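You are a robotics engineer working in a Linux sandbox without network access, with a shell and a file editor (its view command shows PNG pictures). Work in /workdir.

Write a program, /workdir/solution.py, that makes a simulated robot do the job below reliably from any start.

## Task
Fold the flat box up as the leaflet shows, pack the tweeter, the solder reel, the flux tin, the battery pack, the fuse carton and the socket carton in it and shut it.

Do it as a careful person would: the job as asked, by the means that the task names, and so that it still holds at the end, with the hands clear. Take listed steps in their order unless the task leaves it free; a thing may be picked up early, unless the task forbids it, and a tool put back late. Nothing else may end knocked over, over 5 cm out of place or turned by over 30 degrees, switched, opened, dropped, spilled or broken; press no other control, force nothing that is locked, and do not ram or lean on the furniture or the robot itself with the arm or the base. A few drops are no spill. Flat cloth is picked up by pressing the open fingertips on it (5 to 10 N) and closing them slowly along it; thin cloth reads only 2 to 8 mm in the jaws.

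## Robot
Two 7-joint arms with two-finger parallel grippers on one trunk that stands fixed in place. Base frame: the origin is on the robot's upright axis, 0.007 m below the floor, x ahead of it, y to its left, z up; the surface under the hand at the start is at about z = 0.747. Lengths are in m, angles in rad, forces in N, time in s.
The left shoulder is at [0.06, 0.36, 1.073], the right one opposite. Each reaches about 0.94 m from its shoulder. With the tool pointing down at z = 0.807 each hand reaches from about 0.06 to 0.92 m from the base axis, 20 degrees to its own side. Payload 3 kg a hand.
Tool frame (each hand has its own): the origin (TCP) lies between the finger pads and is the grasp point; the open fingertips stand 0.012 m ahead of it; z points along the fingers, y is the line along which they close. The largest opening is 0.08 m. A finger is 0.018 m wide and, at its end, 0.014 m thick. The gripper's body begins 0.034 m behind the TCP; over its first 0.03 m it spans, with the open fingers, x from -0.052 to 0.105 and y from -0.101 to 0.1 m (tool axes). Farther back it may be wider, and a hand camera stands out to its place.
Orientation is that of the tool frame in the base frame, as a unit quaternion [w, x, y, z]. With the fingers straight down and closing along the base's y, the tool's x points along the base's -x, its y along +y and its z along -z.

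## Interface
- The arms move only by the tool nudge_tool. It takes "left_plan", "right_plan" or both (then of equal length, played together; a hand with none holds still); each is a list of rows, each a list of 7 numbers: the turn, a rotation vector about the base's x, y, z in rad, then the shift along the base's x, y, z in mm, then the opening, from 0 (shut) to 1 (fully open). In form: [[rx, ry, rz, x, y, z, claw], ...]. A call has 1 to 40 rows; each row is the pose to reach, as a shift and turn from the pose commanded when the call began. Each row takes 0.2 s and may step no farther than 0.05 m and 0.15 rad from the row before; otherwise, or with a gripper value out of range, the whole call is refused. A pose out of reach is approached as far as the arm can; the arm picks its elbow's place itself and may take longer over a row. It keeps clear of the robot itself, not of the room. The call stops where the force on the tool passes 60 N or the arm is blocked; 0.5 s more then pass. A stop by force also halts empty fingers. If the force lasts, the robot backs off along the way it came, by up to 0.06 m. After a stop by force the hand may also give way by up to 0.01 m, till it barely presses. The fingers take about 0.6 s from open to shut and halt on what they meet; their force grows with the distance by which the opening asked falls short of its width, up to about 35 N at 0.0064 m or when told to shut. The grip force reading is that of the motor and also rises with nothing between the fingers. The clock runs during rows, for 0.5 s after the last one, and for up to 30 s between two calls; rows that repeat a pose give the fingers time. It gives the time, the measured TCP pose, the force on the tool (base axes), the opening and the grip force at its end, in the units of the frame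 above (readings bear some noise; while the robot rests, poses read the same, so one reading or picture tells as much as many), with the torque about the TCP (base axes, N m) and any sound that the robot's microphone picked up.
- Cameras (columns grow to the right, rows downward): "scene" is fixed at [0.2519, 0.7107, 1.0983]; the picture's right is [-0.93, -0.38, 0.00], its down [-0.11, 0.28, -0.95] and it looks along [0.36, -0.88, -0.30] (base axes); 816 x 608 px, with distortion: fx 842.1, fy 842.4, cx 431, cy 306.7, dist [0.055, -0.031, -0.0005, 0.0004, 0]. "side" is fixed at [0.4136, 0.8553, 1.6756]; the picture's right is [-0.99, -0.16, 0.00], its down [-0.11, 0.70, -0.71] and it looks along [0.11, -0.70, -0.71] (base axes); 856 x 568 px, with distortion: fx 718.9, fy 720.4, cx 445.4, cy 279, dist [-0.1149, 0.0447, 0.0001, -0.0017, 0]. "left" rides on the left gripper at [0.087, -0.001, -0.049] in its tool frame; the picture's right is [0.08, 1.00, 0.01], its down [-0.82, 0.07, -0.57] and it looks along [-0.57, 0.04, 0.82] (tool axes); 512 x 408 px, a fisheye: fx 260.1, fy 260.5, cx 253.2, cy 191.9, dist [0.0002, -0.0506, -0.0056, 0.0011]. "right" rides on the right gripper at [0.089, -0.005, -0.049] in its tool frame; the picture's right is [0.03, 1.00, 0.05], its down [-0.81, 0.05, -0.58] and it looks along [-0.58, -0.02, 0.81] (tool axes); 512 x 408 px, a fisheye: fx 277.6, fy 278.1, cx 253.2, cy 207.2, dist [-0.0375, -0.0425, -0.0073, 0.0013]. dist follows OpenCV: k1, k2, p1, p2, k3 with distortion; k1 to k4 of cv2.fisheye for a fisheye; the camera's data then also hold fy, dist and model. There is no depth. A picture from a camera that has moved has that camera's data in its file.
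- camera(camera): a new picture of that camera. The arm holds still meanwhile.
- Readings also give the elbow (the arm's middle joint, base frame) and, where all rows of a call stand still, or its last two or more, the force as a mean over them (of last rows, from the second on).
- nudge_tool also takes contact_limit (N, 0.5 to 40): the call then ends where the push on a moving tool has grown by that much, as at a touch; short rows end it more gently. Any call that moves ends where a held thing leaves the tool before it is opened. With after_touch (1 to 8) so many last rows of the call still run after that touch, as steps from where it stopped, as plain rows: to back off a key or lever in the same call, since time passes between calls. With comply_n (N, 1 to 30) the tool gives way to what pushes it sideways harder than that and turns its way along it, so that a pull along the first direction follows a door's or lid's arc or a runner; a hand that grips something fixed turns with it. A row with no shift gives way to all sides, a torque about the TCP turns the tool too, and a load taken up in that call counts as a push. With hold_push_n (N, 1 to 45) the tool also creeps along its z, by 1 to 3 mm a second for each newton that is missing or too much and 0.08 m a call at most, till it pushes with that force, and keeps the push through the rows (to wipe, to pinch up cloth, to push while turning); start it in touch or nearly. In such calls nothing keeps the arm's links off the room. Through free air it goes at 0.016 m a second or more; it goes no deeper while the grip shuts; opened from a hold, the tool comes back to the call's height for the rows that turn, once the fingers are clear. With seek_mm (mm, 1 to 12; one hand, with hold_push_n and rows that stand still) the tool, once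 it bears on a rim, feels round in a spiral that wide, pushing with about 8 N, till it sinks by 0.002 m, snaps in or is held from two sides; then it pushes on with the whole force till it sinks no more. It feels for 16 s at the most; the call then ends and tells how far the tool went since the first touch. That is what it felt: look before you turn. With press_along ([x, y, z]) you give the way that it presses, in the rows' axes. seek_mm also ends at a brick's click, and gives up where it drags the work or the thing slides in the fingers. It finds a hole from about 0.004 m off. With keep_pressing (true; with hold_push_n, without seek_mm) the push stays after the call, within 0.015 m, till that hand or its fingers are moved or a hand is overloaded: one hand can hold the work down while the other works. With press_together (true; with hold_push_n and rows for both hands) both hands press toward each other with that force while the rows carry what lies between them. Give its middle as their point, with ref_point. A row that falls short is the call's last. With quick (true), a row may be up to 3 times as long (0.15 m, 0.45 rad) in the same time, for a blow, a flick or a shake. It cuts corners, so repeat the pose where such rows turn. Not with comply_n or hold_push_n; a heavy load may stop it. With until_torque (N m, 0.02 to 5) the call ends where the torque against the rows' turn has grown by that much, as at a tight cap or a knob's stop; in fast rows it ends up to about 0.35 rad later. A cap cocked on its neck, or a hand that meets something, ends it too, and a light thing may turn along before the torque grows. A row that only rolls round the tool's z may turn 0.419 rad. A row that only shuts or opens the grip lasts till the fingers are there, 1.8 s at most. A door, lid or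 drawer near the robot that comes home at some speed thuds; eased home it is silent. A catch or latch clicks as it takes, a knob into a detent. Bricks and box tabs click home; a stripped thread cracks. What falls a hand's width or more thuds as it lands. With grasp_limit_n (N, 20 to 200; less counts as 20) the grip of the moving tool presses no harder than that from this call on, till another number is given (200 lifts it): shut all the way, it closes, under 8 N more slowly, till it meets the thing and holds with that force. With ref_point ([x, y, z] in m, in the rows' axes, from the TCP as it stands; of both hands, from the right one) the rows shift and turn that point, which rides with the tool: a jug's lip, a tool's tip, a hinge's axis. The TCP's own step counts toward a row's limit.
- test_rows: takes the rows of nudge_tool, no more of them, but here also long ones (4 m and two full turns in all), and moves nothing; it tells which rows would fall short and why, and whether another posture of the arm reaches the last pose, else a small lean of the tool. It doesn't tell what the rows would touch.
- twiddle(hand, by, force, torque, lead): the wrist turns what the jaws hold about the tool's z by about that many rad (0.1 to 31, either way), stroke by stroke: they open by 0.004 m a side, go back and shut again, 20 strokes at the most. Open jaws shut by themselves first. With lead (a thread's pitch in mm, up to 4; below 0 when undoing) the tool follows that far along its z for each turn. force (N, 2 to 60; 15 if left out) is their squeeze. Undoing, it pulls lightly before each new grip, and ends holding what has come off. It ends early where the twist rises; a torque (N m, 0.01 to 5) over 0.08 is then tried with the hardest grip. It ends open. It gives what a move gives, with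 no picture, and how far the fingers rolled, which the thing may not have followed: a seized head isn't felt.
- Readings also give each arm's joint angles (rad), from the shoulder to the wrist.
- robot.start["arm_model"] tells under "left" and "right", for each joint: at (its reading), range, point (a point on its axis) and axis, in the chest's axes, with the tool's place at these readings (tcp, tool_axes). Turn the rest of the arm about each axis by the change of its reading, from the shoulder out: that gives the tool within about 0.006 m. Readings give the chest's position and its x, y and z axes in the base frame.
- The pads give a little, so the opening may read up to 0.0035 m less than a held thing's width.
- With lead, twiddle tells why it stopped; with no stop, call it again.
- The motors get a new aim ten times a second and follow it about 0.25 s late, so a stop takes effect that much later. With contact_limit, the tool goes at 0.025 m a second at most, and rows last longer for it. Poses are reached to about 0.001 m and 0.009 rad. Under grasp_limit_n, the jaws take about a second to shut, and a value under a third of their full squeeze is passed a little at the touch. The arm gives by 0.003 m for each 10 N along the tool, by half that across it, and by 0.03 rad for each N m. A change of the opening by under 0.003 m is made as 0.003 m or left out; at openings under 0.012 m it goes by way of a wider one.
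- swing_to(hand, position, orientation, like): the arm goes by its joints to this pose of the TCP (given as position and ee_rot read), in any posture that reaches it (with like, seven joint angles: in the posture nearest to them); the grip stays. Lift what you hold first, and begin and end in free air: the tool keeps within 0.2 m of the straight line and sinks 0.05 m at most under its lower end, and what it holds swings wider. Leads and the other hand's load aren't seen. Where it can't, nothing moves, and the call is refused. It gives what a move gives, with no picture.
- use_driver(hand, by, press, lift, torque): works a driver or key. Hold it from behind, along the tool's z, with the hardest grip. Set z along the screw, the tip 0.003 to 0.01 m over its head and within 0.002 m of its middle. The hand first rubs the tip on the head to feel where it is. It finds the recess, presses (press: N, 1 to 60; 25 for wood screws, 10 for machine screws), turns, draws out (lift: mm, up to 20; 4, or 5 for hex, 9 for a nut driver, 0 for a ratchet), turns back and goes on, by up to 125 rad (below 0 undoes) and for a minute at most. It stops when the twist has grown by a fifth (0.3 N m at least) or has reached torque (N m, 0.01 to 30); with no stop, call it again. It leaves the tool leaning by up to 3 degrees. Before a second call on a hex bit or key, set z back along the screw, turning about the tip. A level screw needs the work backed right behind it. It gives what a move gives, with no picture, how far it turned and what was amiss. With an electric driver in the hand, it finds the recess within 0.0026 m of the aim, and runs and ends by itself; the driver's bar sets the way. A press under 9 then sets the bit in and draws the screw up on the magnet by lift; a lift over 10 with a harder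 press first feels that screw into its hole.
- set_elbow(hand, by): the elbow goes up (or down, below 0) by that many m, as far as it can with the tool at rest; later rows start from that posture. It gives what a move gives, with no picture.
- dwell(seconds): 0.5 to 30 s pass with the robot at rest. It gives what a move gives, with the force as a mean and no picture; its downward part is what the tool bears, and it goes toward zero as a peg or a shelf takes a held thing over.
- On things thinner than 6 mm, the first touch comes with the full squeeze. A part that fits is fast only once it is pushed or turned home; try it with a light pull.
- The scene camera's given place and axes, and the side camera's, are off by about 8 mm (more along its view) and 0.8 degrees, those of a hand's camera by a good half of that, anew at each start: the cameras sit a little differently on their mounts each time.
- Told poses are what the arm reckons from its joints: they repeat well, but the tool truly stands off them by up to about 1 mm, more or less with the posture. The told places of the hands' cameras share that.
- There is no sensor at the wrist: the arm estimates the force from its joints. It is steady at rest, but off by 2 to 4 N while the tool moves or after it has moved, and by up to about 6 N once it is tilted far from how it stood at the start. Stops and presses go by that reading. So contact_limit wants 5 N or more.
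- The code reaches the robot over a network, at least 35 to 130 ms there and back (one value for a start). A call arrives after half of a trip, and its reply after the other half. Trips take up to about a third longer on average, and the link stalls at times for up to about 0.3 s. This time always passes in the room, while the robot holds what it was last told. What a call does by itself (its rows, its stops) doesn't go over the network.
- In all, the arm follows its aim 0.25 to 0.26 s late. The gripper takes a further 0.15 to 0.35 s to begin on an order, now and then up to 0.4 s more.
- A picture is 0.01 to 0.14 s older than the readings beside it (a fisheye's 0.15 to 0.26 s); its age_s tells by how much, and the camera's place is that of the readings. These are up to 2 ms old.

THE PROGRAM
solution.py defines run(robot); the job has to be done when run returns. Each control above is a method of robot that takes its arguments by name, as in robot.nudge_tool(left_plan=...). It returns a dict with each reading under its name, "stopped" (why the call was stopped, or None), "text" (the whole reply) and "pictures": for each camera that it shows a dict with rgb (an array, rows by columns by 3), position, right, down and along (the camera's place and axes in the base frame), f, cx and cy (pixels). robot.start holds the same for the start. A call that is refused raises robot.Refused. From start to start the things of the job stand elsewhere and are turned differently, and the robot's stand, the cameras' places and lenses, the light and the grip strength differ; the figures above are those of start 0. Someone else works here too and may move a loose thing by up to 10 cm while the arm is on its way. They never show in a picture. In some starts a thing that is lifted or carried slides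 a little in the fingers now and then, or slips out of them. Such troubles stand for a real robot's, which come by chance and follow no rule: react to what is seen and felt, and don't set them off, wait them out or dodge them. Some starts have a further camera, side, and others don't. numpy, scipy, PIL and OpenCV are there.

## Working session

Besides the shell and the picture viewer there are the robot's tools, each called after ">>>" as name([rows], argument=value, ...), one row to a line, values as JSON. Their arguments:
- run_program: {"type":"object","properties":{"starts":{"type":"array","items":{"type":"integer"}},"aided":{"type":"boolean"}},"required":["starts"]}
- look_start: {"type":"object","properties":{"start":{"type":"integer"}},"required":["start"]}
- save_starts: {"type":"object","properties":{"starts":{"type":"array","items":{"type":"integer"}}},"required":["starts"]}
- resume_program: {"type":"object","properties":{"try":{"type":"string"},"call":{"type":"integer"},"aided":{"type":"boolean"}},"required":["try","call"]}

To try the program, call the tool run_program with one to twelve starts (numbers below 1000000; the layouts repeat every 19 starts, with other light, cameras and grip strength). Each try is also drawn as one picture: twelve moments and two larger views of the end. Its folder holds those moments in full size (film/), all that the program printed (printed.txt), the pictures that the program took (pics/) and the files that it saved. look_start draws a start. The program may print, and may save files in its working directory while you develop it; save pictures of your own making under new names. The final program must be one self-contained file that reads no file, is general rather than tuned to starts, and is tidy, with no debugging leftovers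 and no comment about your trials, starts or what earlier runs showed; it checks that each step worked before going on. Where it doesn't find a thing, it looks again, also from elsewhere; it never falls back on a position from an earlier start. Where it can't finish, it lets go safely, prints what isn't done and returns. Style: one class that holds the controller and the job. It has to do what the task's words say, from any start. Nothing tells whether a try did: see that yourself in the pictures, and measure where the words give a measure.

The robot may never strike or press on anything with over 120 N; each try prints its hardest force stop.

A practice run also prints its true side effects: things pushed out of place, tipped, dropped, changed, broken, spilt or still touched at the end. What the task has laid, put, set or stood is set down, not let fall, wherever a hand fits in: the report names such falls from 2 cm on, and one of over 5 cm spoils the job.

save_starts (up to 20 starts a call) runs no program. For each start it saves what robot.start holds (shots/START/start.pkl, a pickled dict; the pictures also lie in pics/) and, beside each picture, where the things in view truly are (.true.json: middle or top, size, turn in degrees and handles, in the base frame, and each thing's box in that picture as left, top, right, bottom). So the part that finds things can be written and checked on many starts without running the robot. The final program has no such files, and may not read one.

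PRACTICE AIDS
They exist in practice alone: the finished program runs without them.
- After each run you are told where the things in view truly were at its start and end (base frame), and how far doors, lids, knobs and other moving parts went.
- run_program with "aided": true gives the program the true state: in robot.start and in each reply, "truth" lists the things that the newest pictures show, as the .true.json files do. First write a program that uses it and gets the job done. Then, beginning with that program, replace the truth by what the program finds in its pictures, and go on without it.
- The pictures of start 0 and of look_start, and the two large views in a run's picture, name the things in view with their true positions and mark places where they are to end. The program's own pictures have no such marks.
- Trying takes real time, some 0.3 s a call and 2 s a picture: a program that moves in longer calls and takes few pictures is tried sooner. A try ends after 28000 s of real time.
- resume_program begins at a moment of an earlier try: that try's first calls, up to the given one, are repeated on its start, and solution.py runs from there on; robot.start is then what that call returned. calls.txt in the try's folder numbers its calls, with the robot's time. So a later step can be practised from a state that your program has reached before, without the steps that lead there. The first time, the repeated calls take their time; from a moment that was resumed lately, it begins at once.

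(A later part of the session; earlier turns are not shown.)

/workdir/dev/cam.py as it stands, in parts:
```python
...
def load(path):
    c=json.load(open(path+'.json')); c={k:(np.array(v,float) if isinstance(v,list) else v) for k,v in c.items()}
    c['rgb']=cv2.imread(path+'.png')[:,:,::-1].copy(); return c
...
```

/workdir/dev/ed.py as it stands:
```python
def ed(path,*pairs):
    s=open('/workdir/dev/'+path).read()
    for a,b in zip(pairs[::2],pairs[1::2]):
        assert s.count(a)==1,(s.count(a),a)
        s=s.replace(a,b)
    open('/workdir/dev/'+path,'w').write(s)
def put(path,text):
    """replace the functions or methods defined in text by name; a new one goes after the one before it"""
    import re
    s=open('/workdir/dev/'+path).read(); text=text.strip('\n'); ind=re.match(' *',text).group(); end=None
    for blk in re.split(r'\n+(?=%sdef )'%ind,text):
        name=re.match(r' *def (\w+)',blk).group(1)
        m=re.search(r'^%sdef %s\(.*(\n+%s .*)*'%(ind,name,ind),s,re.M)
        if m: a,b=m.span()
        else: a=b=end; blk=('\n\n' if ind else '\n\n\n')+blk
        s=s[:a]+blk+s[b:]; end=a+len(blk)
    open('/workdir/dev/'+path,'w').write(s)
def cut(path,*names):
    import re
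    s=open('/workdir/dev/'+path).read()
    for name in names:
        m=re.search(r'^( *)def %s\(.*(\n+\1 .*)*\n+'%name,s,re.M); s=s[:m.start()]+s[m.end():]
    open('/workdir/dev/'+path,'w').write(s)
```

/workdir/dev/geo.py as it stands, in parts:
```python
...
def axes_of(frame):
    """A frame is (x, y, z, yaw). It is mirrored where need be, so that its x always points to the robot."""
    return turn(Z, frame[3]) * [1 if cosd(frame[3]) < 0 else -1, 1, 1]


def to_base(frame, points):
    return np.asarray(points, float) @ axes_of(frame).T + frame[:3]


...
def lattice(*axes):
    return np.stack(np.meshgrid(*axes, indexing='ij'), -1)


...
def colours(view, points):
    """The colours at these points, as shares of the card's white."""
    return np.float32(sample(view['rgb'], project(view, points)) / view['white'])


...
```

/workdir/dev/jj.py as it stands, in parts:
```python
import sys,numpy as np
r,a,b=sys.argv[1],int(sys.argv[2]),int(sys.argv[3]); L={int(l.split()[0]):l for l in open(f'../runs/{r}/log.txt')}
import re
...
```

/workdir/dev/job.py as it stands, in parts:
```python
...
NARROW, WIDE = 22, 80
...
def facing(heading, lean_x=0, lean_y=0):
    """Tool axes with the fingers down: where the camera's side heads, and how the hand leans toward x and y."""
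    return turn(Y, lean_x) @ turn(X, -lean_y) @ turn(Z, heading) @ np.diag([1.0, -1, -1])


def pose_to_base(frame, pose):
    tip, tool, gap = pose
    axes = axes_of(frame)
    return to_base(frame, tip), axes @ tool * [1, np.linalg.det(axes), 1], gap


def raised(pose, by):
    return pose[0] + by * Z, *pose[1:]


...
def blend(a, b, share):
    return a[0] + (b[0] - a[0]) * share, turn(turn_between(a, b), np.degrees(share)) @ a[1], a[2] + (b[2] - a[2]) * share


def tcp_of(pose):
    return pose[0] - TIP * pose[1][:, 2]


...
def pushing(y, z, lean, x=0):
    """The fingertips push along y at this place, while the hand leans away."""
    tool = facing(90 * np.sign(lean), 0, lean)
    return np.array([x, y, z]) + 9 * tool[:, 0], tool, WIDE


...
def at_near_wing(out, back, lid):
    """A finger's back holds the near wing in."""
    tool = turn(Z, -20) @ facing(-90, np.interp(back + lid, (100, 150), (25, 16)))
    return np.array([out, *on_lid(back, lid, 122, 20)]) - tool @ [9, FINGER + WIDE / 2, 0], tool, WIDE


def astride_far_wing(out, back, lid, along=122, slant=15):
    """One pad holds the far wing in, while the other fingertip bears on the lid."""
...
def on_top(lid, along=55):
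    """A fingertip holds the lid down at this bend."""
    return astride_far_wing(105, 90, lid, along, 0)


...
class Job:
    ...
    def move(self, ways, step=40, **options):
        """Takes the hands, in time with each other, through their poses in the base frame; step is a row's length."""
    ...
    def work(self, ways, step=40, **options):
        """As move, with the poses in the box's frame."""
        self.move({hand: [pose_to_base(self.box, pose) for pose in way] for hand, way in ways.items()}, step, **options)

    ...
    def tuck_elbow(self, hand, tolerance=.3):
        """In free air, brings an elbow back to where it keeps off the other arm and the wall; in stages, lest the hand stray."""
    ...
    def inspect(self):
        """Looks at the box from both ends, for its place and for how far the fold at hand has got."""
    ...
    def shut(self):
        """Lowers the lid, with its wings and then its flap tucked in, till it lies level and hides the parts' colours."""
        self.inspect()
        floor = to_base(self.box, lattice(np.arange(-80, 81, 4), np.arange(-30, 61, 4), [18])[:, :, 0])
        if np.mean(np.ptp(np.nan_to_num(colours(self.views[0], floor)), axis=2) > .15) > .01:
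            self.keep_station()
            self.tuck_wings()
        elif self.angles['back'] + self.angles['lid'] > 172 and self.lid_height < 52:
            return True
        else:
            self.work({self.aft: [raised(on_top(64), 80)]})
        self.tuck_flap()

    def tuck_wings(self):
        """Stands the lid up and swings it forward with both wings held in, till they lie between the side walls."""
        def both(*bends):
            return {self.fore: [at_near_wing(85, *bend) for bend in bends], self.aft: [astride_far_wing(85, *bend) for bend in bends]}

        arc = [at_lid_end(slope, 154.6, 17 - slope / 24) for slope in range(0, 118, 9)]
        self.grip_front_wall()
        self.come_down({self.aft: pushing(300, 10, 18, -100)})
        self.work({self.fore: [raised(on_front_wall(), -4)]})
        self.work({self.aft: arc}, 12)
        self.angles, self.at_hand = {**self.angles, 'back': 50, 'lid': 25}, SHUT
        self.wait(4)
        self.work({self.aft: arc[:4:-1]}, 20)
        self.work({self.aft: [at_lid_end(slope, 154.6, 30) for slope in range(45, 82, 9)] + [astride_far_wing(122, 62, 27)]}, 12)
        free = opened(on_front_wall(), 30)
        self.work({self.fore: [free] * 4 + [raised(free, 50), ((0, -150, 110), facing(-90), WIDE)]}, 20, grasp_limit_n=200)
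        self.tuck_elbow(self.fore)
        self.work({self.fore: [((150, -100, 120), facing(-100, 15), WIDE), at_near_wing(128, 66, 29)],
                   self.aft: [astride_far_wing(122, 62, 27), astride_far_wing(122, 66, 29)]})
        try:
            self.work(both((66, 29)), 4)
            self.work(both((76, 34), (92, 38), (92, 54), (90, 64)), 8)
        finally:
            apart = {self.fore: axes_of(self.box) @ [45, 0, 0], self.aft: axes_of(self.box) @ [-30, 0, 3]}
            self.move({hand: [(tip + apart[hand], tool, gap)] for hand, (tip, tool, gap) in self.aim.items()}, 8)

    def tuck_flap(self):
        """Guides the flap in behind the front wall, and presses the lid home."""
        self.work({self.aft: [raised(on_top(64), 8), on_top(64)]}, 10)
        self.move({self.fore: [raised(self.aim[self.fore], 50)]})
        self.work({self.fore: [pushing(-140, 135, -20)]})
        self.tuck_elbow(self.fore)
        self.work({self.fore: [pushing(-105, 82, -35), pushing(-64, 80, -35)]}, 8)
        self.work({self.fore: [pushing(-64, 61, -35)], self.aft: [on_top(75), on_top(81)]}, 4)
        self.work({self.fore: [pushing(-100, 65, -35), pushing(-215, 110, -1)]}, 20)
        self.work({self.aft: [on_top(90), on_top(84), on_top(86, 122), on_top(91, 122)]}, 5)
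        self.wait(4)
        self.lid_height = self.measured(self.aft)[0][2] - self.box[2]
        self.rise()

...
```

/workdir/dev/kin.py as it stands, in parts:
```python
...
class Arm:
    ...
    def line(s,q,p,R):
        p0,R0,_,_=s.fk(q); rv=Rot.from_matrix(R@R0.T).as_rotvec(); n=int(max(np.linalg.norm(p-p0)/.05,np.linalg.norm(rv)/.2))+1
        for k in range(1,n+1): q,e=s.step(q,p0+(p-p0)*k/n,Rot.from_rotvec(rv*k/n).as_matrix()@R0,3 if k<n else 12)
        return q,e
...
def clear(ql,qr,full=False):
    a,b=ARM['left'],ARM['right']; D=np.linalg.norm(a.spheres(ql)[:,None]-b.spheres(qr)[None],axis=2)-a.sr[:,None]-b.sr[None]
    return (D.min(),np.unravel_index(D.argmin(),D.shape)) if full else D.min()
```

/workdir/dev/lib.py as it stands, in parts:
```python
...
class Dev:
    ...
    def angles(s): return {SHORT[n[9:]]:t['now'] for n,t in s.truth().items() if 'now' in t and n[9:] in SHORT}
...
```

```bash
cd /workdir/dev; ./F 108_start20 0 2200 | cut -c1-200 | grep -v -E 'hover|look_from'
```

```text
977 grip_front_wall:689 l[0 -79 22] f[-1 -2 -2] g9 b[0 -1 1]
986 tuck_wings:886 l[0 -78 22] f[1 -4 9] g9 b[0 0 1]
987 tuck_wings:887 l[-1 -78 22] f[0 -4 7] g9 r[-100 233 114] f[0 0 0] b[-1 0 1] ba=33 li=12
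988 tuck_wings:887 r[-100 31 171] f[1 2 0] b[-1 0 1] ba=90 li=25
989 tuck_wings:889 b[-1 0 1]
990 tuck_wings:890 l[-1 -78 22] f[0 -4 7] g9 r[-100 223 123] f[0 1 0] b[-1 0 1] ba=43 li=9
991 tuck_wings:890 l[-1 -78 22] f[0 -4 7] g9 r[-100 233 113] f[0 0 0] b[-1 0 1]
992 tuck_wings:891 r[-86 105 164] f[0 2 -1] b[-1 0 1] ba=72 li=14
993 tuck_wings:893 l[0 -150 110] f[-2 -1 -1] b[-1 -1 1]
995 tuck_wings:895 l[177 61 139] f[-2 -2 0] r[-85 89 163] f[-1 1 1] b[-1 -3 1] y1 ba=76
996 tuck_wings:898 l[139 61 140] f[11 -5 -2] g79 r[-52 91 164] f[-13 3 -1] b[7 -8 1] w-=88 ba=74 w+=115
997 tuck_wings:899 l[140 -49 67] f[15 -12 -1] g78 r[-55 -17 98] f[-16 9 5] b[0 5 5] y6 t3 w-=97 ba=83 li=69 w+=95
998 tuck_wings:902 l[181 -46 67] f[-1 -1 -1] r[-77 -23 95] f[2 0 0] b[-20 2 1] y3 w-=87 ba=88 li=65 w+=87
999 tuck_flap:906 r[-65 42 75] f[1 1 7] b[-11 64 1] y4 be-=90 li=77
1000 tuck_flap:907 l[181 -47 117] f[-2 -2 -1] b[-11 64 1] y4
1001 tuck_flap:908 l[132 -74 121] f[2 -2 0] b[-11 64 1] y4
1002 rise:265 l[132 -74 121] f[2 -2 -1] r[-64 42 108] f[0 1 1] b[-10 62 1] y4 ba=86 li=66
1015 grip_front_wall:689 l[0 -79 22] f[-1 0 -1] g9 b[1 -1 1]
1016 slide_box:595 l[-1 -142 22] f[0 -1 0] g9 b[4 -65 1] y-4
1017 rise:265 l[0 -79 110] f[-1 -2 -3] g19 r[-45 238 240] f[0 1 0] b[0 -1 1]
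1028 grip_front_wall:689 l[0 -79 22] f[0 -2 -2] g9 b[1 -1 1]
1037 tuck_wings:886 l[-1 -78 22] f[3 -2 6] g9 b[0 0 1]
1038 tuck_wings:887 r[-100 233 113] f[1 0 -1] b[0 0 1]
1039 tuck_wings:887 r[-100 31 171] f[0 1 1] b[0 0 1] ba=69 li=51 fl=81
1040 tuck_wings:889 b[0 0 1]
1041 tuck_wings:890 r[-100 222 123] f[0 0 0] b[0 0 1] ba=49 li=42
1042 tuck_wings:890 r[-100 232 113] f[0 0 0] b[0 0 1]
1043 tuck_wings:891 r[-86 105 163] f[-1 0 1] b[0 0 1]
1044 tuck_wings:893 l[0 -150 110] f[2 0 -2] b[0 0 1] to=82
1046 tuck_wings:895 l[177 61 140] f[-1 0 -2] r[-86 89 163] f[1 1 0] b[0 0 1] ba=53 li=45
1047 tuck_wings:898 l[139 62 141] f[10 -3 -2] g79 r[-52 90 164] f[-11 4 -1] b[8 -2 1] w-=85 w+=116
1048 tuck_wings:899 l[135 -45 86] f[5 -2 0] g79 r[-58 -16 124] f[-6 -1 0] b[-5 -21 1] y2 s+=92 w-=100 s-=92 ba=75 be-=102 li=60 w+=98
1049 tuck_wings:902 l[180 -45 86] f[-2 0 -1] r[-86 -16 127] f[1 1 0] b[-4 -22 1] y1 w-=86 s-=89 be-=92 w+=89
1050 rise:265 l[180 -45 109] f[0 0 -1] r[-86 -16 127] f[1 0 1] b[-4 -22 1] y1
1065 grip_front_wall:689 l[0 -78 22] f[-1 -3 -1] g0 b[-7 58 1] y1
1066 rise:265 l[1 -77 110] f[3 -1 -2] g10 r[-35 262 240] f[0 1 1] b[-7 58 1] y1 ba=88 li=78 fl=76
```

```bash
cd /workdir/dev; ls ../runs/108_start20/*.pkl | xargs -n1 basename | tr '\n' ' '; cat > sh.py <<'E'
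import sys,pickle; from wrap import *
for st in sys.argv[1:]:
    D=pickle.load(open(f'/workdir/runs/{st}.pkl','rb'))
    if not D['views']: continue
    v={**D['views'][0]}; v['rgb']=np.float32(v['rgb'])
    floor = to_base(D['box'], lattice(np.arange(-80, 81, 4), np.arange(-30, 61, 4), [18])[:, :, 0])
    print(st,'%.3f'%np.mean(np.ptp(np.nan_to_num(colours(v, floor)), axis=2) > .15),{k:(round(D['angles'][k]),round(D['tangles'].get(k,-1))) for k in SHUT})
E
echo; python sh.py 106_start20/{972,1009,1050,1065} $(ls ../runs/108_start20/*.pkl | sed 's/..\/runs\///; s/.pkl//') 104_start2/{719,752} 104_start7/{880,912} 104_start11/{1105,1139}; grep -n 'out of reach' -A1 ../runs/108_start20/rep.txt | cut -c1-400; grep -E '^\((99[5-9]|100[0-3]),' ../runs/108_start20/joints.txt | cut -c1-200;  grep -E '^\((103[2-9]),' ../runs/106_start20/joints.txt | cut -c1-200
```

```text
1010.pkl 1023.pkl 1060.pkl 1066.pkl 
106_start20/972 0.363 {'back': (-2, 6), 'lid': (14, 4), 'flap': (90, 94), 'wing+': (55, 52), 'wing-': (57, 58)}
106_start20/1009 0.372 {'back': (45, 46), 'lid': (28, 28), 'flap': (94, 93), 'wing+': (55, 62), 'wing-': (58, 58)}
106_start20/1050 0.000 {'back': (85, 85), 'lid': (67, 66), 'flap': (89, 90), 'wing+': (83, 88), 'wing-': (80, 87)}
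106_start20/1065 0.000 {'back': (85, 88), 'lid': (95, 93), 'flap': (90, 94), 'wing+': (87, 88), 'wing-': (85, 88)}
108_start20/1010 0.277 {'back': (48, 49), 'lid': (41, 42), 'flap': (94, 94), 'wing+': (55, 61), 'wing-': (58, 58)}
108_start20/1023 0.362 {'back': (70, 47), 'lid': (97, 42), 'flap': (99, 94), 'wing+': (83, 61), 'wing-': (76, 58)}
108_start20/1060 0.371 {'back': (77, 76), 'lid': (56, 58), 'flap': (114, 81), 'wing+': (89, 88), 'wing-': (85, 84)}
104_start2/719 0.392 {'back': (2, 6), 'lid': (10, 5), 'flap': (80, 95), 'wing+': (52, 52), 'wing-': (54, 54)}
104_start2/752 0.000 {'back': (88, 90), 'lid': (88, 92), 'flap': (95, 95), 'wing+': (82, 88), 'wing-': (82, 88)}
104_start7/880 0.396 {'back': (3, 6), 'lid': (8, 4), 'flap': (94, 95), 'wing+': (51, 51), 'wing-': (55, 56)}
104_start7/912 0.000 {'back': (85, 88), 'lid': (90, 94), 'flap': (99, 95), 'wing+': (82, 88), 'wing-': (83, 88)}
104_start11/1105 0.367 {'back': (3, 6), 'lid': (9, 4), 'flap': (83, 95), 'wing+': (53, 53), 'wing-': (55, 56)}
104_start11/1139 0.000 {'back': (89, 90), 'lid': (88, 91), 'flap': (97, 95), 'wing+': (83, 87), 'wing-': (83, 88)}
1:  ! 1001 tuck_flap ['left hand out of reach, approached as far as the arm can: row 2 (row 2: the arm would meet']
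2-  ! 1048 tuck_wings ['stopped in row 20 (right hand): the force on the tool passed its limit at 61 N (the readin']
(995, 'tuck_wings', [[0.12, 0.295, 0.801, 2.349, -1.185, 0.496, 0.096], [0.668, 0.511, -0.257, 1.756, 0.157, 0.913, -1.592]], [[0.1989, 0.2838, 1.359], [0.2489, -0.237, 1.3091]])
(996, 'tuck_wings', [[0.098, 0.344, 0.763, 2.29, -1.196, 0.483, 0.019], [0.721, 0.421, -0.284, 1.904, 0.154, 0.852, -1.585]], [[0.2172, 0.287, 1.35], [0.226, -0.2441, 1.3288]])
(997, 'tuck_wings', [[-0.01, 0.356, 0.63, 2.48, -1.321, 0.3, 0.014], [0.763, 0.766, -0.222, 1.471, 0.241, 1.136, -1.363]], [[0.2331, 0.313, 1.3459], [0.2731, -0.182, 1.245]])
(998, 'tuck_wings', [[-0.007, 0.318, 0.695, 2.541, -1.314, 0.319, 0.08], [0.726, 0.86, -0.211, 1.307, 0.255, 1.222, -1.335]], [[0.219, 0.3081, 1.3529], [0.2899, -0.1791, 1.218]])
(999, 'tuck_flap', [[-0.007, 0.319, 0.696, 2.541, -1.312, 0.319, 0.079], [0.763, 0.656, -0.265, 1.785, 0.248, 0.737, -1.307]], [[0.22, 0.308, 1.353], [0.2599, -0.199, 1.2751]])
(1000, 'tuck_flap', [[-0.148, 0.11, 0.885, 2.634, -0.857, 0.283, -0.284], [0.763, 0.656, -0.264, 1.784, 0.248, 0.74, -1.309]], [[0.1548, 0.31, 1.381], [0.2599, -0.199, 1.2751]])
(1001, 'tuck_flap', [[-0.354, 0.141, 0.953, 2.642, -0.552, 0.204, -0.611], [0.763, 0.656, -0.264, 1.784, 0.248, 0.74, -1.309]], [[0.1689, 0.3291, 1.379], [0.2599, -0.199, 1.2751]])
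(1002, 'rise', [[-0.354, 0.14, 0.955, 2.641, -0.552, 0.206, -0.611], [0.771, 0.593, -0.276, 1.796, 0.22, 0.784, -1.29]], [[0.1689, 0.328, 1.3791], [0.2492, -0.2072, 1.2911]])
(1003, 'tuck_elbow', [[0.182, 0.08, 0.469, 2.665, -0.248, 0.169, -0.838], [0.771, 0.593, -0.276, 1.796, 0.22, 0.784, -1.29]], [[0.15, 0.305, 1.3819], [0.2492, -0.2072, 1.2911]])
(1032, 'tuck_wings', [[0.038, 0.262, 0.653, 2.59, -1.283, 0.314, 0.195], [0.695, 0.93, -0.077, 1.161, 0.136, 1.281, -1.33]], [[0.2028, 0.3039, 1.3611], [0.2971, -0.171, 1.196]])
(1033, 'tuck_flap', [[0.038, 0.264, 0.653, 2.588, -1.281, 0.312, 0.192], [0.728, 0.703, -0.164, 1.689, 0.157, 0.763, -1.311]], [[0.2028, 0.3039, 1.3611], [0.268, -0.193, 1.262]])
(1034, 'tuck_flap', [[-0.065, 0.04, 0.815, 2.686, -0.777, 0.276, -0.209], [0.73, 0.703, -0.164, 1.688, 0.155, 0.761, -1.312]], [[0.1329, 0.3049, 1.3859], [0.2681, -0.1929, 1.261]])
(1035, 'tuck_flap', [[-1.293, 1.431, 1.501, 2.426, -1.447, 1.079, -0.243], [0.73, 0.703, -0.164, 1.689, 0.155, 0.759, -1.311]], [[0.2249, 0.6389, 1.1111], [0.2681, -0.1929, 1.261]])
(1036, 'tuck_elbow', [[-1.22, 0.883, 1.377, 2.466, -1.042, 0.609, -0.408], [0.73, 0.703, -0.164, 1.689, 0.155, 0.761, -1.311]], [[0.223, 0.5707, 1.2611], [0.2681, -0.1929, 1.261]])
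(1037, 'tuck_elbow', [[-1.077, 0.463, 1.281, 2.543, -0.347, 0.342, -0.876], [0.73, 0.703, -0.164, 1.689, 0.155, 0.761, -1.311]], [[0.206, 0.4649, 1.3449], [0.2681, -0.1929, 1.261]])
(1038, 'tuck_elbow', [[-0.668, 0.182, 0.99, 2.536, 0.447, 0.356, -1.452], [0.73, 0.703, -0.164, 1.689, 0.155, 0.759, -1.311]], [[0.1821, 0.3689, 1.376], [0.2681, -0.1929, 1.261]])
(1039, 'tuck_elbow', [[-0.14, 0.117, 0.478, 2.515, 0.646, 0.412, -1.593], [0.73, 0.703, -0.164, 1.689, 0.155, 0.759, -1.311]], [[0.1741, 0.3379, 1.378], [0.2681, -0.1929, 1.261]])
```

```bash
cd /workdir/dev; python - <<'E'
from ed import *
ed('job.py',"""            self.tuck_wings()
        elif self.angles['back'] + self.angles['lid'] > 172 and self.lid_height < 52:
            return True
        else:
            self.work({self.aft: [raised(on_top(64), 80)]})
        self.tuck_flap()
""","""            self.tuck_wings()
            self.inspect()
            if self.angles['back'] + self.angles['lid'] < 125:
                raise RuntimeError('the lid sprang open')
        elif self.angles['back'] + self.angles['lid'] > 172 and self.lid_height < 52:
            return True
        self.tuck_flap()
""",
"""            apart = {self.fore: axes_of(self.box) @ [45, 0, 0], self.aft: axes_of(self.box) @ [-30, 0, 3]}
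            self.move({hand: [(tip + apart[hand], tool, gap)] for hand, (tip, tool, gap) in self.aim.items()}, 8)
""","""            away = {self.fore: ([45, 0, 0], [45, -100, 50]), self.aft: ([-14, 0, 22], [-25, 40, 70])}
            self.move({hand: [(tip + axes_of(self.box) @ by, tool, gap) for by in away[hand]]
                       for hand, (tip, tool, gap) in self.aim.items()}, 10)
""",
"""        self.work({self.aft: [raised(on_top(64), 8), on_top(64)]}, 10)
        self.move({self.fore: [raised(self.aim[self.fore], 50)]})
        self.work({self.fore: [pushing(-140, 135, -20)]})
        self.tuck_elbow(self.fore)
""","""        self.work({self.fore: [pushing(-140, 135, -20)], self.aft: [raised(on_top(64), 80)]})
        self.tuck_elbow(self.fore)
        self.work({self.aft: [on_top(64)]}, 10)
""")
E
```

```text
(no output)
```

>>> resume_program(try="106_start20", call=972, aided=true)

```text
start 20: the program ran to its end; ended at 1899 s after 93 calls; force stops 0; side effects: none; picture: runs/109_start20/film.png
truly, at the start (base frame, m): flat box middle [0.558, 0.194, 0.75], turned 145.0 degrees; tweeter middle [0.531, -0.247, 0.758], turned -88.0 degrees; flat box inside top [0.557, 0.193, 0.751], turned 145.0 degrees; solder reel middle [0.562, 0.428, 0.758], turned -79.0 degrees; flux tin middle [0.453, -0.296, 0.757], turned -30.0 degrees; battery pack middle [0.378, 0.327, 0.756], turned 62.0 degrees; fuse carton middle [0.639, 0.432, 0.758], turned -68.0 degrees; socket carton middle [0.649, -0.369, 0.758], turned 143.0 degrees; flat box right front ear middle [0.521, 0.35, 0.75], turned to -0.0 degrees (shut 90.0, open 0.0); flat box right side middle [0.46, 0.262, 0.75], turned to 0.0 degrees (shut 90.0, open 0.0); flat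 box front wall middle [0.617, 0.28, 0.75], turned to -0.0 degrees (shut 90.0, open 0.0); flat box wall top middle [0.632, 0.301, 0.75], turned to -0.0 degrees (shut 90.0, open 0.0); flat box inner wall middle [0.646, 0.322, 0.75], turned to 0.0 degrees (shut 90.0, open 0.0); blue jack plug middle [0.513, 0.538, 0.755], turned 147.0 degrees; flat box left lid wing middle [0.53, -0.037, 0.75], turned to 0.0 degrees (shut 90.0, open 0.0); flat box right back ear middle [0.401, 0.177, 0.75], turned to 0.0 degrees (shut 90.0, open 0.0)
truly, at the end (base frame, m): flat box middle [0.56, 0.032, 0.75], turned -170.0 degrees; tweeter middle [0.571, -0.012, 0.761], turned -88.0 degrees; flat box inside top [0.56, 0.03, 0.751], turned -170.0 degrees; solder reel middle [0.617, 0.017, 0.761], turned -110.0 degrees; flux tin middle [0.518, -0.008, 0.76], turned -18.0 degrees; battery pack middle [0.558, 0.052, 0.759], turned 10.0 degrees; fuse carton middle [0.501, 0.04, 0.761], turned -169.0 degrees; socket carton middle [0.617, 0.06, 0.761], turned -170.0 degrees; flat box lid flap middle [0.584, -0.096, 0.936], turned to 87.0 degrees (shut 90.0, open 0.0); flat box wall top middle [0.546, 0.109, 0.795], turned to 82.1 degrees (shut 90.0, open 0.0); flat box lid middle [0.584, -0.096, 0.857], turned to 30.6 degrees (shut 90.0, open 0.0); flat box left lid wing middle [0.68, -0.064, 0.863], turned to 60.4 degrees (shut 90.0, open 0.0); flat box front wall middle [0.545, 0.112, 0.772], turned to 89.4 degrees (shut 90.0, open 0.0); flat box right lid wing middle [0.484, -0.1, 0.863], turned to 66.1 degrees (shut 90.0, open 0.0); flat box right side middle [0.465, 0.014, 0.772], turned to 89.4 degrees (shut 90.0, open 0.0); flat box left side middle [0.655, 0.049, 0.772], turned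 to 88.7 degrees (shut 90.0, open 0.0)
truly, parts that move: flat box right front ear turns from 90 (shut) to 0 (open) degrees: -0 at the start, -0 to -0 on the way, -0 at the end; flat box right side turns from 90 (shut) to 0 (open) degrees: 0 at the start, 0 to 91.9 on the way, 89.4 at the end; flat box front wall turns from 90 (shut) to 0 (open) degrees: -0 at the start, -0 to 89.6 on the way, 89.4 at the end; flat box wall top turns from 90 (shut) to 0 (open) degrees: -0 at the start, -0 to 83.8 on the way, 82.1 at the end; flat box inner wall turns from 90 (shut) to 0 (open) degrees: 0 at the start, 0 to 96.9 on the way, 96 at the end; flat box left lid wing turns from 90 (shut) to 0 (open) degrees: 0 at the start, 0 to 105.7 on the way, 60.4 at the end; flat box right back ear turns from 90 (shut) to 0 (open) degrees: 0 at the start, 0 to 92.9 on the way, 92.9 at the end; flat box lid flap turns from 90 (shut) to 0 (open) degrees: 94.1 at the start, 87 to 94.1 on the way, 87 at the end
Setback in shutting the lid: the lid sprang open
Setback in shutting the lid: the lid sprang open
Setback in shutting the lid: the lid sprang open
shutting the lid
```

```bash
cd /workdir/dev; ./F 109_start20 992 2200 | cut -c1-200 | grep -v -E 'hover|look_from'
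```

```text
992 tuck_wings:892 r[-87 107 163] f[1 0 1] b[0 0 1] ba=71 li=14
993 tuck_wings:894 l[0 -151 110] f[1 -1 -2] b[0 0 1]
995 tuck_wings:896 l[177 61 141] f[0 -1 0] r[-85 89 164] f[1 1 0] b[0 -2 1] y1 ba=76
996 tuck_wings:899 l[138 61 140] f[13 -3 -1] g79 r[-52 91 164] f[-13 2 -1] b[1 -12 1] y-1 w-=95 ba=72 w+=111
997 tuck_wings:900 l[141 -50 67] f[15 -11 -4] g78 r[-56 -17 99] f[-18 10 8] b[-4 3 2] y2 s+=92 w-=103 s-=92 ba=85 li=66 w+=92
998 tuck_wings:903 l[181 -146 117] f[-1 -1 -2] r[-73 17 162] f[1 1 0] b[2 -1 1] y2 w-=59 s-=89 ba=76 li=46 w+=59
1003 rise:265 l[13 -141 220] f[1 -2 -2] r[-35 243 240] f[0 0 0] b[2 -1 1] y-1
1011 grip_front_wall:689 l[0 -78 22] f[0 -1 -3] g9 b[0 0 1]
1016 tuck_wings:887 l[-1 -78 22] f[2 -2 6] g9 b[0 0 1]
1017 tuck_wings:888 r[-99 213 133] f[0 0 0] b[-1 0 1]
1018 tuck_wings:888 r[-100 30 171] f[0 0 1] b[-1 0 1] ba=76 li=43 fl=88
1019 tuck_wings:890 b[-1 0 1]
1020 tuck_wings:891 r[-101 233 113] f[0 0 0] b[-1 0 1] ba=46 li=30
1021 tuck_wings:892 r[-86 105 163] f[1 2 0] b[-1 0 1] ba=56 li=33
1022 tuck_wings:894 l[0 -150 110] f[1 -1 -2] b[-1 0 1]
1024 tuck_wings:896 l[177 61 140] f[-1 -3 0] r[-86 89 163] f[0 1 1] b[-1 0 1] ba=60 li=37
1025 tuck_wings:899 l[139 62 140] f[9 -2 -2] g79 r[-52 91 164] f[-10 1 -1] b[7 -1 1] w-=88 w+=115
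1026 tuck_wings:900 l[138 -47 78] f[9 -10 18] r[-56 -18 117] f[-5 13 43] b[-4 -13 1] y2 s+=92 w-=105 s-=92 ba=79 be-=120 li=61 w+=104
1027 tuck_wings:903 l[181 -147 117] f[-1 -1 -1] r[-73 18 162] f[1 1 1] b[-4 -14 1] y1 w-=60 s-=89 ba=73 be-=91 li=45 w+=64
1031 rise:265 l[22 -128 220] f[1 -1 -3] r[-37 255 239] f[-1 1 0] b[1 0 1] y1
1040 grip_front_wall:689 l[0 -78 22] f[1 0 0] g9 b[1 -1 1]
1048 tuck_wings:887 l[-1 -78 22] f[2 -2 7] g9 b[0 0 1]
1049 tuck_wings:888 r[-99 226 119] f[0 0 0] b[0 0 1]
1050 tuck_wings:888 r[-99 30 171] f[1 1 0] b[0 0 1] ba=76 li=44
1051 tuck_wings:890 b[0 0 1]
1052 tuck_wings:891 r[-99 223 123] f[-1 0 0] b[0 0 1] ba=46 li=31
1053 tuck_wings:891 r[-100 232 113] f[1 -1 0] b[0 0 1]
1054 tuck_wings:892 r[-86 105 163] f[1 1 0] b[0 0 1] ba=56 li=34
1055 tuck_wings:894 l[0 -150 110] f[0 0 -1] b[1 -1 1] to=82
1057 tuck_wings:896 l[177 61 140] f[-1 0 -1] r[-85 89 163] f[1 0 1] b[1 -1 1] ba=59 li=37
1058 tuck_wings:899 l[139 62 141] f[10 -2 1] g79 r[-51 91 164] f[-10 2 0] b[7 -2 1] w-=88 w+=116
1059 tuck_wings:900 l[138 -47 79] f[11 -14 19] g79 r[-54 -17 118] f[-8 13 43] b[-3 -13 1] y2 s+=92 w-=106 s-=92 ba=79 be-=121 li=60 w+=104
1060 tuck_wings:903 l[182 -147 118] f[0 -1 -2] r[-72 18 162] f[1 1 0] b[-3 -16 1] y1 w-=60 s-=89 ba=73 be-=91 li=45 w+=66
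1065 rise:265 l[21 -125 220] f[0 -1 -3] r[-37 257 240] f[1 1 0] b[1 0 1]
```

```bash
cd /workdir/dev; python - <<'E'
from ed import *
ed('job.py',"""            self.tuck_wings()
            self.inspect()
            if self.angles['back'] + self.angles['lid'] < 125:
                raise RuntimeError('the lid sprang open')
        elif self.angles['back'] + self.angles['lid'] > 172 and self.lid_height < 52:
            return True
        self.tuck_flap()
""","""            self.tuck_wings()
        elif self.angles['back'] + self.angles['lid'] > 172 and self.lid_height < 52:
            return True
        else:
            self.work({self.aft: [raised(on_top(64), 80)]})
        self.tuck_flap()
""",
"""            away = {self.fore: ([45, 0, 0], [45, -100, 50]), self.aft: ([-14, 0, 22], [-25, 40, 70])}
            self.move({hand: [(tip + axes_of(self.box) @ by, tool, gap) for by in away[hand]]
                       for hand, (tip, tool, gap) in self.aim.items()}, 10)
""","""            apart = {self.fore: axes_of(self.box) @ [45, 0, 0], self.aft: axes_of(self.box) @ [-17, 0, 0]}
            self.move({hand: [(tip + apart[hand], tool, gap)] for hand, (tip, tool, gap) in self.aim.items()}, 8)
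        self.work({self.aft: [on_top(66, 122), on_top(79, 122)]}, 5)
        self.work({self.fore: [((180, -130, 110), facing(-100, 15), WIDE), ((60, -170, 140), facing(-90), WIDE)]}, 15)
        self.work({self.aft: [on_top(62, 122)]}, 8)
        self.work({self.aft: [on_top(57)]}, 8)
""",
"""        self.work({self.fore: [pushing(-140, 135, -20)], self.aft: [raised(on_top(64), 80)]})
        self.tuck_elbow(self.fore)
        self.work({self.aft: [on_top(64)]}, 10)
""","""        self.work({self.aft: [on_top(64)]}, 10)
        self.work({self.fore: [pushing(-140, 135, -20)]})
        self.tuck_elbow(self.fore)
""")
E
```

```text
(no output)
```

>>> resume_program(try="106_start20", call=972, aided=true)

```text
start 20: the program ran to its end; ended at 1856 s after 79 calls; force stops 0; side effects: none; picture: runs/110_start20/film.png
truly, at the start (base frame, m): flat box middle [0.558, 0.194, 0.75], turned 145.0 degrees; tweeter middle [0.531, -0.247, 0.758], turned -88.0 degrees; flat box inside top [0.557, 0.193, 0.751], turned 145.0 degrees; solder reel middle [0.562, 0.428, 0.758], turned -79.0 degrees; flux tin middle [0.453, -0.296, 0.757], turned -30.0 degrees; battery pack middle [0.378, 0.327, 0.756], turned 62.0 degrees; fuse carton middle [0.639, 0.432, 0.758], turned -68.0 degrees; socket carton middle [0.649, -0.369, 0.758], turned 143.0 degrees; flat box right front ear middle [0.521, 0.35, 0.75], turned to -0.0 degrees (shut 90.0, open 0.0); flat box right side middle [0.46, 0.262, 0.75], turned to 0.0 degrees (shut 90.0, open 0.0); flat box front wall middle [0.617, 0.28, 0.75], turned to -0.0 degrees (shut 90.0, open 0.0); flat box wall top middle [0.632, 0.301, 0.75], turned to -0.0 degrees (shut 90.0, open 0.0); flat box inner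 wall middle [0.646, 0.322, 0.75], turned to 0.0 degrees (shut 90.0, open 0.0); blue jack plug middle [0.513, 0.538, 0.755], turned 147.0 degrees; flat box left lid wing middle [0.53, -0.037, 0.75], turned to 0.0 degrees (shut 90.0, open 0.0); flat box right back ear middle [0.401, 0.177, 0.75], turned to 0.0 degrees (shut 90.0, open 0.0)
truly, at the end (base frame, m): flat box middle [0.55, -0.125, 0.75], turned -158.0 degrees; tweeter middle [0.566, -0.163, 0.761], turned -75.0 degrees; flat box inside top [0.551, -0.127, 0.751], turned -158.0 degrees; solder reel middle [0.609, -0.139, 0.761], turned -102.0 degrees; flux tin middle [0.518, -0.18, 0.76], turned 0.0 degrees; battery pack middle [0.539, -0.105, 0.759], turned 23.0 degrees; fuse carton middle [0.485, -0.129, 0.761], turned -157.0 degrees; socket carton middle [0.596, -0.083, 0.761], turned -157.0 degrees; flat box wall top middle [0.52, -0.053, 0.795], turned to 88.5 degrees (shut 90.0, open 0.0); flat box front wall middle [0.519, -0.05, 0.772], turned to 89.3 degrees (shut 90.0, open 0.0); flat box lid flap middle [0.524, -0.063, 0.774], turned to 93.9 degrees (shut 90.0, open 0.0); flat box inner wall middle [0.522, -0.056, 0.773], turned to 90.6 degrees (shut 90.0, open 0.0); flat box lid middle [0.553, -0.132, 0.794], turned to 93.4 degrees (shut 90.0, open 0.0); flat box left lid wing middle [0.637, -0.094, 0.776], turned to 87.5 degrees (shut 90.0, open 0.0); flat box left side middle [0.639, -0.089, 0.772], turned to 89.4 degrees (shut 90.0, open 0.0); flat box right lid wing middle [0.466, -0.164, 0.776], turned to 87.6 degrees (shut 90.0, open 0.0)
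truly, parts that move: flat box right front ear turns from 90 (shut) to 0 (open) degrees: -0 at the start, -0 to -0 on the way, -0 at the end; flat box right side turns from 90 (shut) to 0 (open) degrees: 0 at the start, 0 to 90.5 on the way, 89.6 at the end; flat box front wall turns from 90 (shut) to 0 (open) degrees: -0 at the start, -0 to 89.7 on the way, 89.3 at the end; flat box wall top turns from 90 (shut) to 0 (open) degrees: -0 at the start, -0 to 88.5 on the way, 88.5 at the end; flat box inner wall turns from 90 (shut) to 0 (open) degrees: 0 at the start, 0 to 96.9 on the way, 90.6 at the end; flat box left lid wing turns from 90 (shut) to 0 (open) degrees: 0 at the start, 0 to 99.2 on the way, 87.5 at the end; flat box right back ear turns from 90 (shut) to 0 (open) degrees: 0 at the start, 0 to 92.6 on the way, 92.6 at the end; flat box lid flap turns from 90 (shut) to 0 (open) degrees: 94.1 at the start, 93.8 to 101.6 on the way, 93.9 at the end
Setback in shutting the lid: out of reach
Setback in shutting the lid: the front wall was missed
Setback in moving the box within reach: stopped in row 3 (left hand): the force on the tool changed by as much as was asked; the commanded pose now lies on the row's line, as far along as the tool got
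Setback in moving the box within reach: stopped in row 4 (left hand): the force on the tool changed by as much as was asked; the commanded pose now lies on the row's line, as far along as the tool got
Setback in moving the box within reach: stopped in row 4 (left hand): the force on the tool changed by as much as was asked; the commanded pose now lies on the row's line, as far along as the tool got
moving the box within reach
```

```bash
cd /workdir/dev; ./F 110_start20 995 2200 | cut -c1-200 | grep -v -E 'hover'
```

```text
995 tuck_wings:895 l[177 62 140] f[-2 0 0] r[-86 89 163] f[1 1 0] b[-1 -2 1] y1 ba=76
996 tuck_wings:898 l[138 61 140] f[12 -2 -2] g79 r[-52 90 164] f[-12 2 0] b[4 -10 1] w-=91 ba=72 w+=114
997 tuck_wings:899 l[141 -49 67] f[12 -9 -4] g78 r[-56 -18 98] f[-17 9 7] b[-2 4 4] y5 t2 s+=90 w-=99 ba=85 li=67 w+=94
998 tuck_wings:902 l[181 -46 68] f[-1 0 -2] r[-64 -23 92] f[1 0 1] b[-8 5 1] y3 w-=88 ba=90 li=64 w+=88
999 tuck_wings:903 r[-66 -28 77] f[1 3 11] b[-9 3 1] y3 li=76
1000 tuck_wings:904 l[143 -143 119] f[1 -1 0] r[-66 -28 77] f[0 2 11] b[-9 2 1] y3
1001 rise:265 l[143 -142 119] f[2 -1 0] r[-65 -29 104] f[0 0 1] b[-9 2 1] y3 ba=87 li=68
1019 grip_front_wall:689 l[0 -78 23] f[0 0 -1] g0 b[6 40 1]
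1020 rise:265 l[0 -79 110] f[-1 0 -2] g10 r[-22 240 240] f[0 1 -1] b[6 40 1] ba=85 li=73
1031 rise:265 l[0 -78 109] f[-1 -2 -3] g40 r[-49 200 240] f[-1 0 0] b[8 32 1] y3 li=73
1041 rise:265 l[0 -78 110] f[-1 -1 -2] g40 r[-41 211 240] f[0 1 0] b[14 33 1] y4
1051 rise:265 l[-1 -78 110] f[-1 0 -1] g40 r[-44 210 240] f[0 1 1] b[15 13 1] y5
```

```bash
cd /workdir/dev; python sh.py $(ls ../runs/110_start20/*.pkl | sed 's/..\/runs\///; s/.pkl//'); ./F 110_start20 1000 1060 | cut -c1-150; grep -E '^\((99[5-9]|100[0-3]),' ../runs/110_start20/joints.txt | cut -c1-100; grep -n 'out of reach' -r ../runs/110_start20/*.txt | cut -c1-400; python - <<'E'
import pickle
m=pickle.load(open('/workdir/shots/0/start.pkl','rb'))['arm_model']['left']; print(m['range'])
E
sed -n 1,80p kin.py | cut -c1-220
```

```text
110_start20/1013 0.259 {'back': (73, 81), 'lid': (78, 63), 'flap': (97, 94), 'wing+': (83, 88), 'wing-': (91, 87)}
110_start20/1026 0.057 {'back': (84, 84), 'lid': (73, 73), 'flap': (95, 94), 'wing+': (83, 87), 'wing-': (92, 87)}
110_start20/1036 0.056 {'back': (84, 84), 'lid': (74, 73), 'flap': (95, 94), 'wing+': (84, 87), 'wing-': (93, 87)}
110_start20/1046 0.000 {'back': (84, 85), 'lid': (77, 77), 'flap': (97, 94), 'wing+': (99, 87), 'wing-': (91, 87)}
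1000 tuck_wings:904 l[143 -143 119] f[1 -1 0] r[-66 -28 77] f[0 2 11] b[-9 2 1] y3
1001 rise:265 l[143 -142 119] f[2 -1 0] r[-65 -29 104] f[0 0 1] b[-9 2 1] y3 ba=87 li=68
1014 hover:251 l[0 -78 95] f[-1 -1 -2] g30 b[-1 3 1] y-1 fl=102
1019 grip_front_wall:689 l[0 -78 23] f[0 0 -1] g0 b[6 40 1]
1020 rise:265 l[0 -79 110] f[-1 0 -2] g10 r[-22 240 240] f[0 1 -1] b[6 40 1] ba=85 li=73
1027 hover:251 l[0 -79 95] f[0 0 0] g30 b[-2 10 1] li=76
1031 rise:265 l[0 -78 109] f[-1 -2 -3] g40 r[-49 200 240] f[-1 0 0] b[8 32 1] y3 li=73
1037 hover:251 l[0 -78 95] f[0 -1 -1] g30 b[-2 10 1] li=76
1041 rise:265 l[0 -78 110] f[-1 -1 -2] g40 r[-41 211 240] f[0 1 0] b[14 33 1] y4
1047 hover:251 l[0 -78 95] f[0 -1 0] g30 b[0 0 1]
1051 rise:265 l[-1 -78 110] f[-1 0 -1] g40 r[-44 210 240] f[0 1 1] b[15 13 1] y5
(995, 'tuck_wings', [[0.082, 0.309, 0.843, 2.344, -1.189, 0.513, 0.089], [0.681, 0.515, -0.269, 1.75
(996, 'tuck_wings', [[0.061, 0.358, 0.801, 2.286, -1.201, 0.501, 0.014], [0.702, 0.422, -0.262, 1.89
(997, 'tuck_wings', [[-0.047, 0.367, 0.668, 2.478, -1.326, 0.318, 0.019], [0.749, 0.77, -0.206, 1.46
(998, 'tuck_wings', [[-0.045, 0.326, 0.735, 2.541, -1.326, 0.333, 0.086], [0.733, 0.824, -0.199, 1.3
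(999, 'tuck_wings', [[-0.047, 0.326, 0.735, 2.541, -1.325, 0.333, 0.086], [0.836, 0.744, -0.264, 1.6
(1000, 'tuck_wings', [[-0.113, -0.058, 0.712, 2.772, -0.279, 0.284, -0.73], [0.836, 0.744, -0.262, 1
(1001, 'rise', [[-0.115, -0.058, 0.714, 2.772, -0.286, 0.284, -0.721], [0.848, 0.691, -0.272, 1.637,
(1002, 'tuck_elbow', [[0.382, -0.044, 0.199, 2.766, -0.372, 0.295, -0.661], [0.848, 0.691, -0.272, 1
(1003, 'tuck_elbow', [[0.382, -0.044, 0.199, 2.766, -0.372, 0.295, -0.661], [0.487, 0.674, 0.147, 1.
../runs/110_start20/printed.txt:1:Setback in shutting the lid: out of reach
../runs/110_start20/rep.txt:1:  ! 1000 tuck_wings ['left hand out of reach, approached as far as the arm can: row 10 (row 10: the arm would me']
[[-2.86234, 2.86234], [-1.72788, 1.72788], [-2.86234, 2.86234], [0.10472, 3.03687], [-2.86234, 2.86234], [-0.57596, 3.12414], [-3.64774, 2.07694]]
import numpy as np, pickle
from scipy.spatial.transform import Rotation as Rot
ST=pickle.load(open('/workdir/shots/0/start.pkl','rb'))
def rodr(a,t):
    K=np.array([[0,-a[2],a[1]],[a[2],0,-a[0]],[-a[1],a[0],0]]); return np.eye(3)+np.sin(t)*K+(1-np.cos(t))*K@K
class Arm:
    def __init__(s,h):
        m=ST['arm_model'][h]; c=np.array([0,0,1.073]); s.h=h
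        s.at=np.array(m['at']); s.rng=np.array(m['range']); s.pt=np.array(m['point'])+c; s.ax=np.array(m['axis']); s.ax/=np.linalg.norm(s.ax,axis=1)[:,None]
        s.tcp=np.array(m['tcp'])+c; s.R=Rot.from_matrix(np.array(m['tool_axes']).T).as_matrix()
        W=s.pt[4]; z5=s.ax[4]*np.sign(s.ax[4]@(W-s.pt[3])); m=1 if h=='left' else -1; y5=-m*s.ax[5]*np.sign(s.ax[5][1]); tz=s.R[:,2]
        x6=s.pt[6]-W; x6-=tz*(x6@tz); x6/=np.linalg.norm(x6)
        S=[(3,s.pt[3]+y5*.05,.06),(3,s.pt[3]-y5*.05,.06),(4,W-z5*.3,.06),
           (4,W+y5*.055,.055),(4,W+y5*.078,.055),(4,W-z5*.22,.06),(4,W+y5*.05-z5*.18,.05),(4,W+y5*.08-z5*.13,.033),(4,W+y5*.09-z5*.08,.033),
           (5,W-y5*.0,.055),(5,W+x6*.088-tz*.04,.052),(5,W+x6*.088+tz*.01,.052)]
        T=lambda x,y,z:s.tcp+s.R@np.array([x,m*y,z])
        S+=[(6,T(0,0,-.135),.047),(6,T(0,.06,-.122),.03)]
        S+=[(6,T(0,y,z),r) for y in(-.075,-.04,0,.04,.075) for z,r in((-.085,.031),(-.058,.026))]
        S+=[(6,T(.094,0,-.059),.02),(6,T(.06,0,-.08),.012),(6,T(0,0,-.02),.018),(6,T(0,0,0),.013)]
        s.sl=np.array([a for a,b,c in S]); s.sp=np.array([b for a,b,c in S]); s.sr=np.array([c for a,b,c in S])
    def fk(s,q):
        R=np.eye(3); t=np.zeros(3); P=[];A=[];Rs=[];ts=[]
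        for i in range(7):
            P.append(R@s.pt[i]+t); A.append(R@s.ax[i])
            r=rodr(s.ax[i],q[i]-s.at[i]); t=t+R@(s.pt[i]-r@s.pt[i]); R=R@r; Rs.append(R); ts.append(t)
        s.Rs,s.ts=np.array(Rs),np.array(ts)
        return R@s.tcp+t,R@s.R,np.array(P),np.array(A)
    def spheres(s,q):
        s.fk(q); return np.einsum('nij,nj->ni',s.Rs[s.sl],s.sp)+s.ts[s.sl]
    def step(s,q,p,R,it=6,pull=0.):
        q=q.copy()
        for _ in range(it):
            p0,R0,P,A=s.fk(q); e=np.r_[p-p0,.3*Rot.from_matrix(R@R0.T).as_rotvec()]
            if np.linalg.norm(e)<2e-4: break
            J=np.vstack([np.cross(A,p0-P).T,.3*A.T]); 
            dq=J.T@np.linalg.solve(J@J.T+1e-4*np.eye(6),e)
            lim=(q+dq<s.rng[:,0])|(q+dq>s.rng[:,1])
            if lim.any(): J[:,lim]=0; dq=J.T@np.linalg.solve(J@J.T+1e-4*np.eye(6),e)
            q=np.clip(q+dq*min(1,.3/np.abs(dq).max()),s.rng[:,0],s.rng[:,1])
        return q,np.linalg.norm(e)
    def line(s,q,p,R):
        p0,R0,_,_=s.fk(q); rv=Rot.from_matrix(R@R0.T).as_rotvec(); n=int(max(np.linalg.norm(p-p0)/.05,np.linalg.norm(rv)/.2))+1
        for k in range(1,n+1): q,e=s.step(q,p0+(p-p0)*k/n,Rot.from_rotvec(rv*k/n).as_matrix()@R0,3 if k<n else 12)
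        return q,e
    def margin(s,q): return min((q-s.rng[:,0]).min(),(s.rng[:,1]-q).min())
ARM={h:Arm(h) for h in('left','right')}
def clear(ql,qr,full=False):
    a,b=ARM['left'],ARM['right']; D=np.linalg.norm(a.spheres(ql)[:,None]-b.spheres(qr)[None],axis=2)-a.sr[:,None]-b.sr[None]
    return (D.min(),np.unravel_index(D.argmin(),D.shape)) if full else D.min()
```

```bash
cd /workdir/dev; cat > ex.py <<'E'
from wrap import *; import kin
D=pickle.load(open('/workdir/runs/106_start20/972.pkl','rb')); box=D['box']
J={e[0]:e[2] for e in map(eval,open('/workdir/runs/110_start20/joints.txt'))}
def go(q,h,a,b,other,tag):
    out=[]
    for s in np.linspace(0,1,7)[1:]:
        p=pose_to_base(box,blend(a,b,s)); q,e=kin.ARM[h].line(q,tcp_of(p)/1000,p[1]); out.append((round(1000*kin.clear(*((q,other) if h=='left' else (other,q)))),round(q[3],2)))
    print(tag,' '.join('%d/%.2f'%o for o in out)); return q
ql,qr=map(np.array,J[998]); print(kin.clear(*map(np.array,J[997])),kin.clear(ql,qr))
qr=go(qr,'right',astride_far_wing(102,90,64),on_top(79,122),ql,'press'); qr=go(qr,'right',on_top(79,122),on_top(64),ql,'slide')
a=at_near_wing(130,90,64); end=pushing(-140,135,-20); A=np.array
for name,way in (('old',[raised(a,50),end]),('new',[(A([165,-70,115]),facing(-100,5),80),(A([100,-140,130]),facing(-90),80),end]),('one',[(A([150,-110,115]),facing(-90),80),end])):
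    q=ql;p=a
    for w in way: q=go(q,'left',p,w,qr,name); p=w
E
python ex.py
```

```text
0.043852924074769456 0.0898339799836753
press 85/1.43 79/1.48 73/1.52 67/1.56 61/1.60 52/1.64
slide 56/1.67 56/1.69 57/1.72 58/1.74 59/1.77 62/1.79
old 57/2.56 51/2.57 45/2.58 40/2.60 35/2.61 31/2.63
old 10/2.64 9/2.63 24/2.60 44/2.55 64/2.48 92/2.40
new 53/2.56 44/2.57 36/2.59 28/2.59 20/2.59 14/2.59
new 11/2.59 12/2.59 17/2.59 25/2.59 35/2.58 41/2.57
new 44/2.55 50/2.53 58/2.50 68/2.47 79/2.44 92/2.41
one 51/2.57 42/2.60 35/2.62 32/2.63 31/2.63 33/2.63
one 38/2.61 42/2.58 48/2.55 59/2.51 74/2.46 92/2.41
```

```bash
cd /workdir/dev; cat >> ex.py <<'E'
print()
for oth in (qr,np.array(J[998][1])):
  for name,way in (('a',[(A([160,-130,100]),facing(-100),80),end]),('b',[(A([150,-140,90]),facing(-90),80),end]),('c',[(A([150,-130,100]),facing(-105,5),80),end])):
    q=ql;p=a
    for w in way: q=go(q,'left',p,w,oth,name); p=w
E
python ex.py | tail -12
```

```text
a 55/2.58 49/2.61 46/2.65 45/2.67 47/2.68 52/2.69
a 51/2.66 57/2.62 60/2.57 66/2.52 77/2.46 92/2.41
b 55/2.58 51/2.61 50/2.64 53/2.66 54/2.68 58/2.68
b 60/2.65 62/2.61 65/2.57 70/2.52 79/2.46 92/2.40
c 55/2.57 49/2.61 46/2.64 44/2.67 45/2.69 48/2.70
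c 46/2.67 53/2.63 60/2.58 66/2.53 77/2.47 92/2.41
a 80/2.58 71/2.61 62/2.65 53/2.67 46/2.68 42/2.69
a 33/2.66 34/2.62 29/2.57 26/2.52 31/2.46 38/2.41
b 80/2.58 73/2.61 62/2.64 54/2.66 49/2.68 42/2.68
b 37/2.65 38/2.61 31/2.57 29/2.52 32/2.46 38/2.40
c 82/2.57 75/2.61 68/2.64 60/2.67 54/2.69 50/2.70
c 40/2.67 36/2.63 30/2.58 27/2.53 31/2.47 38/2.41
```

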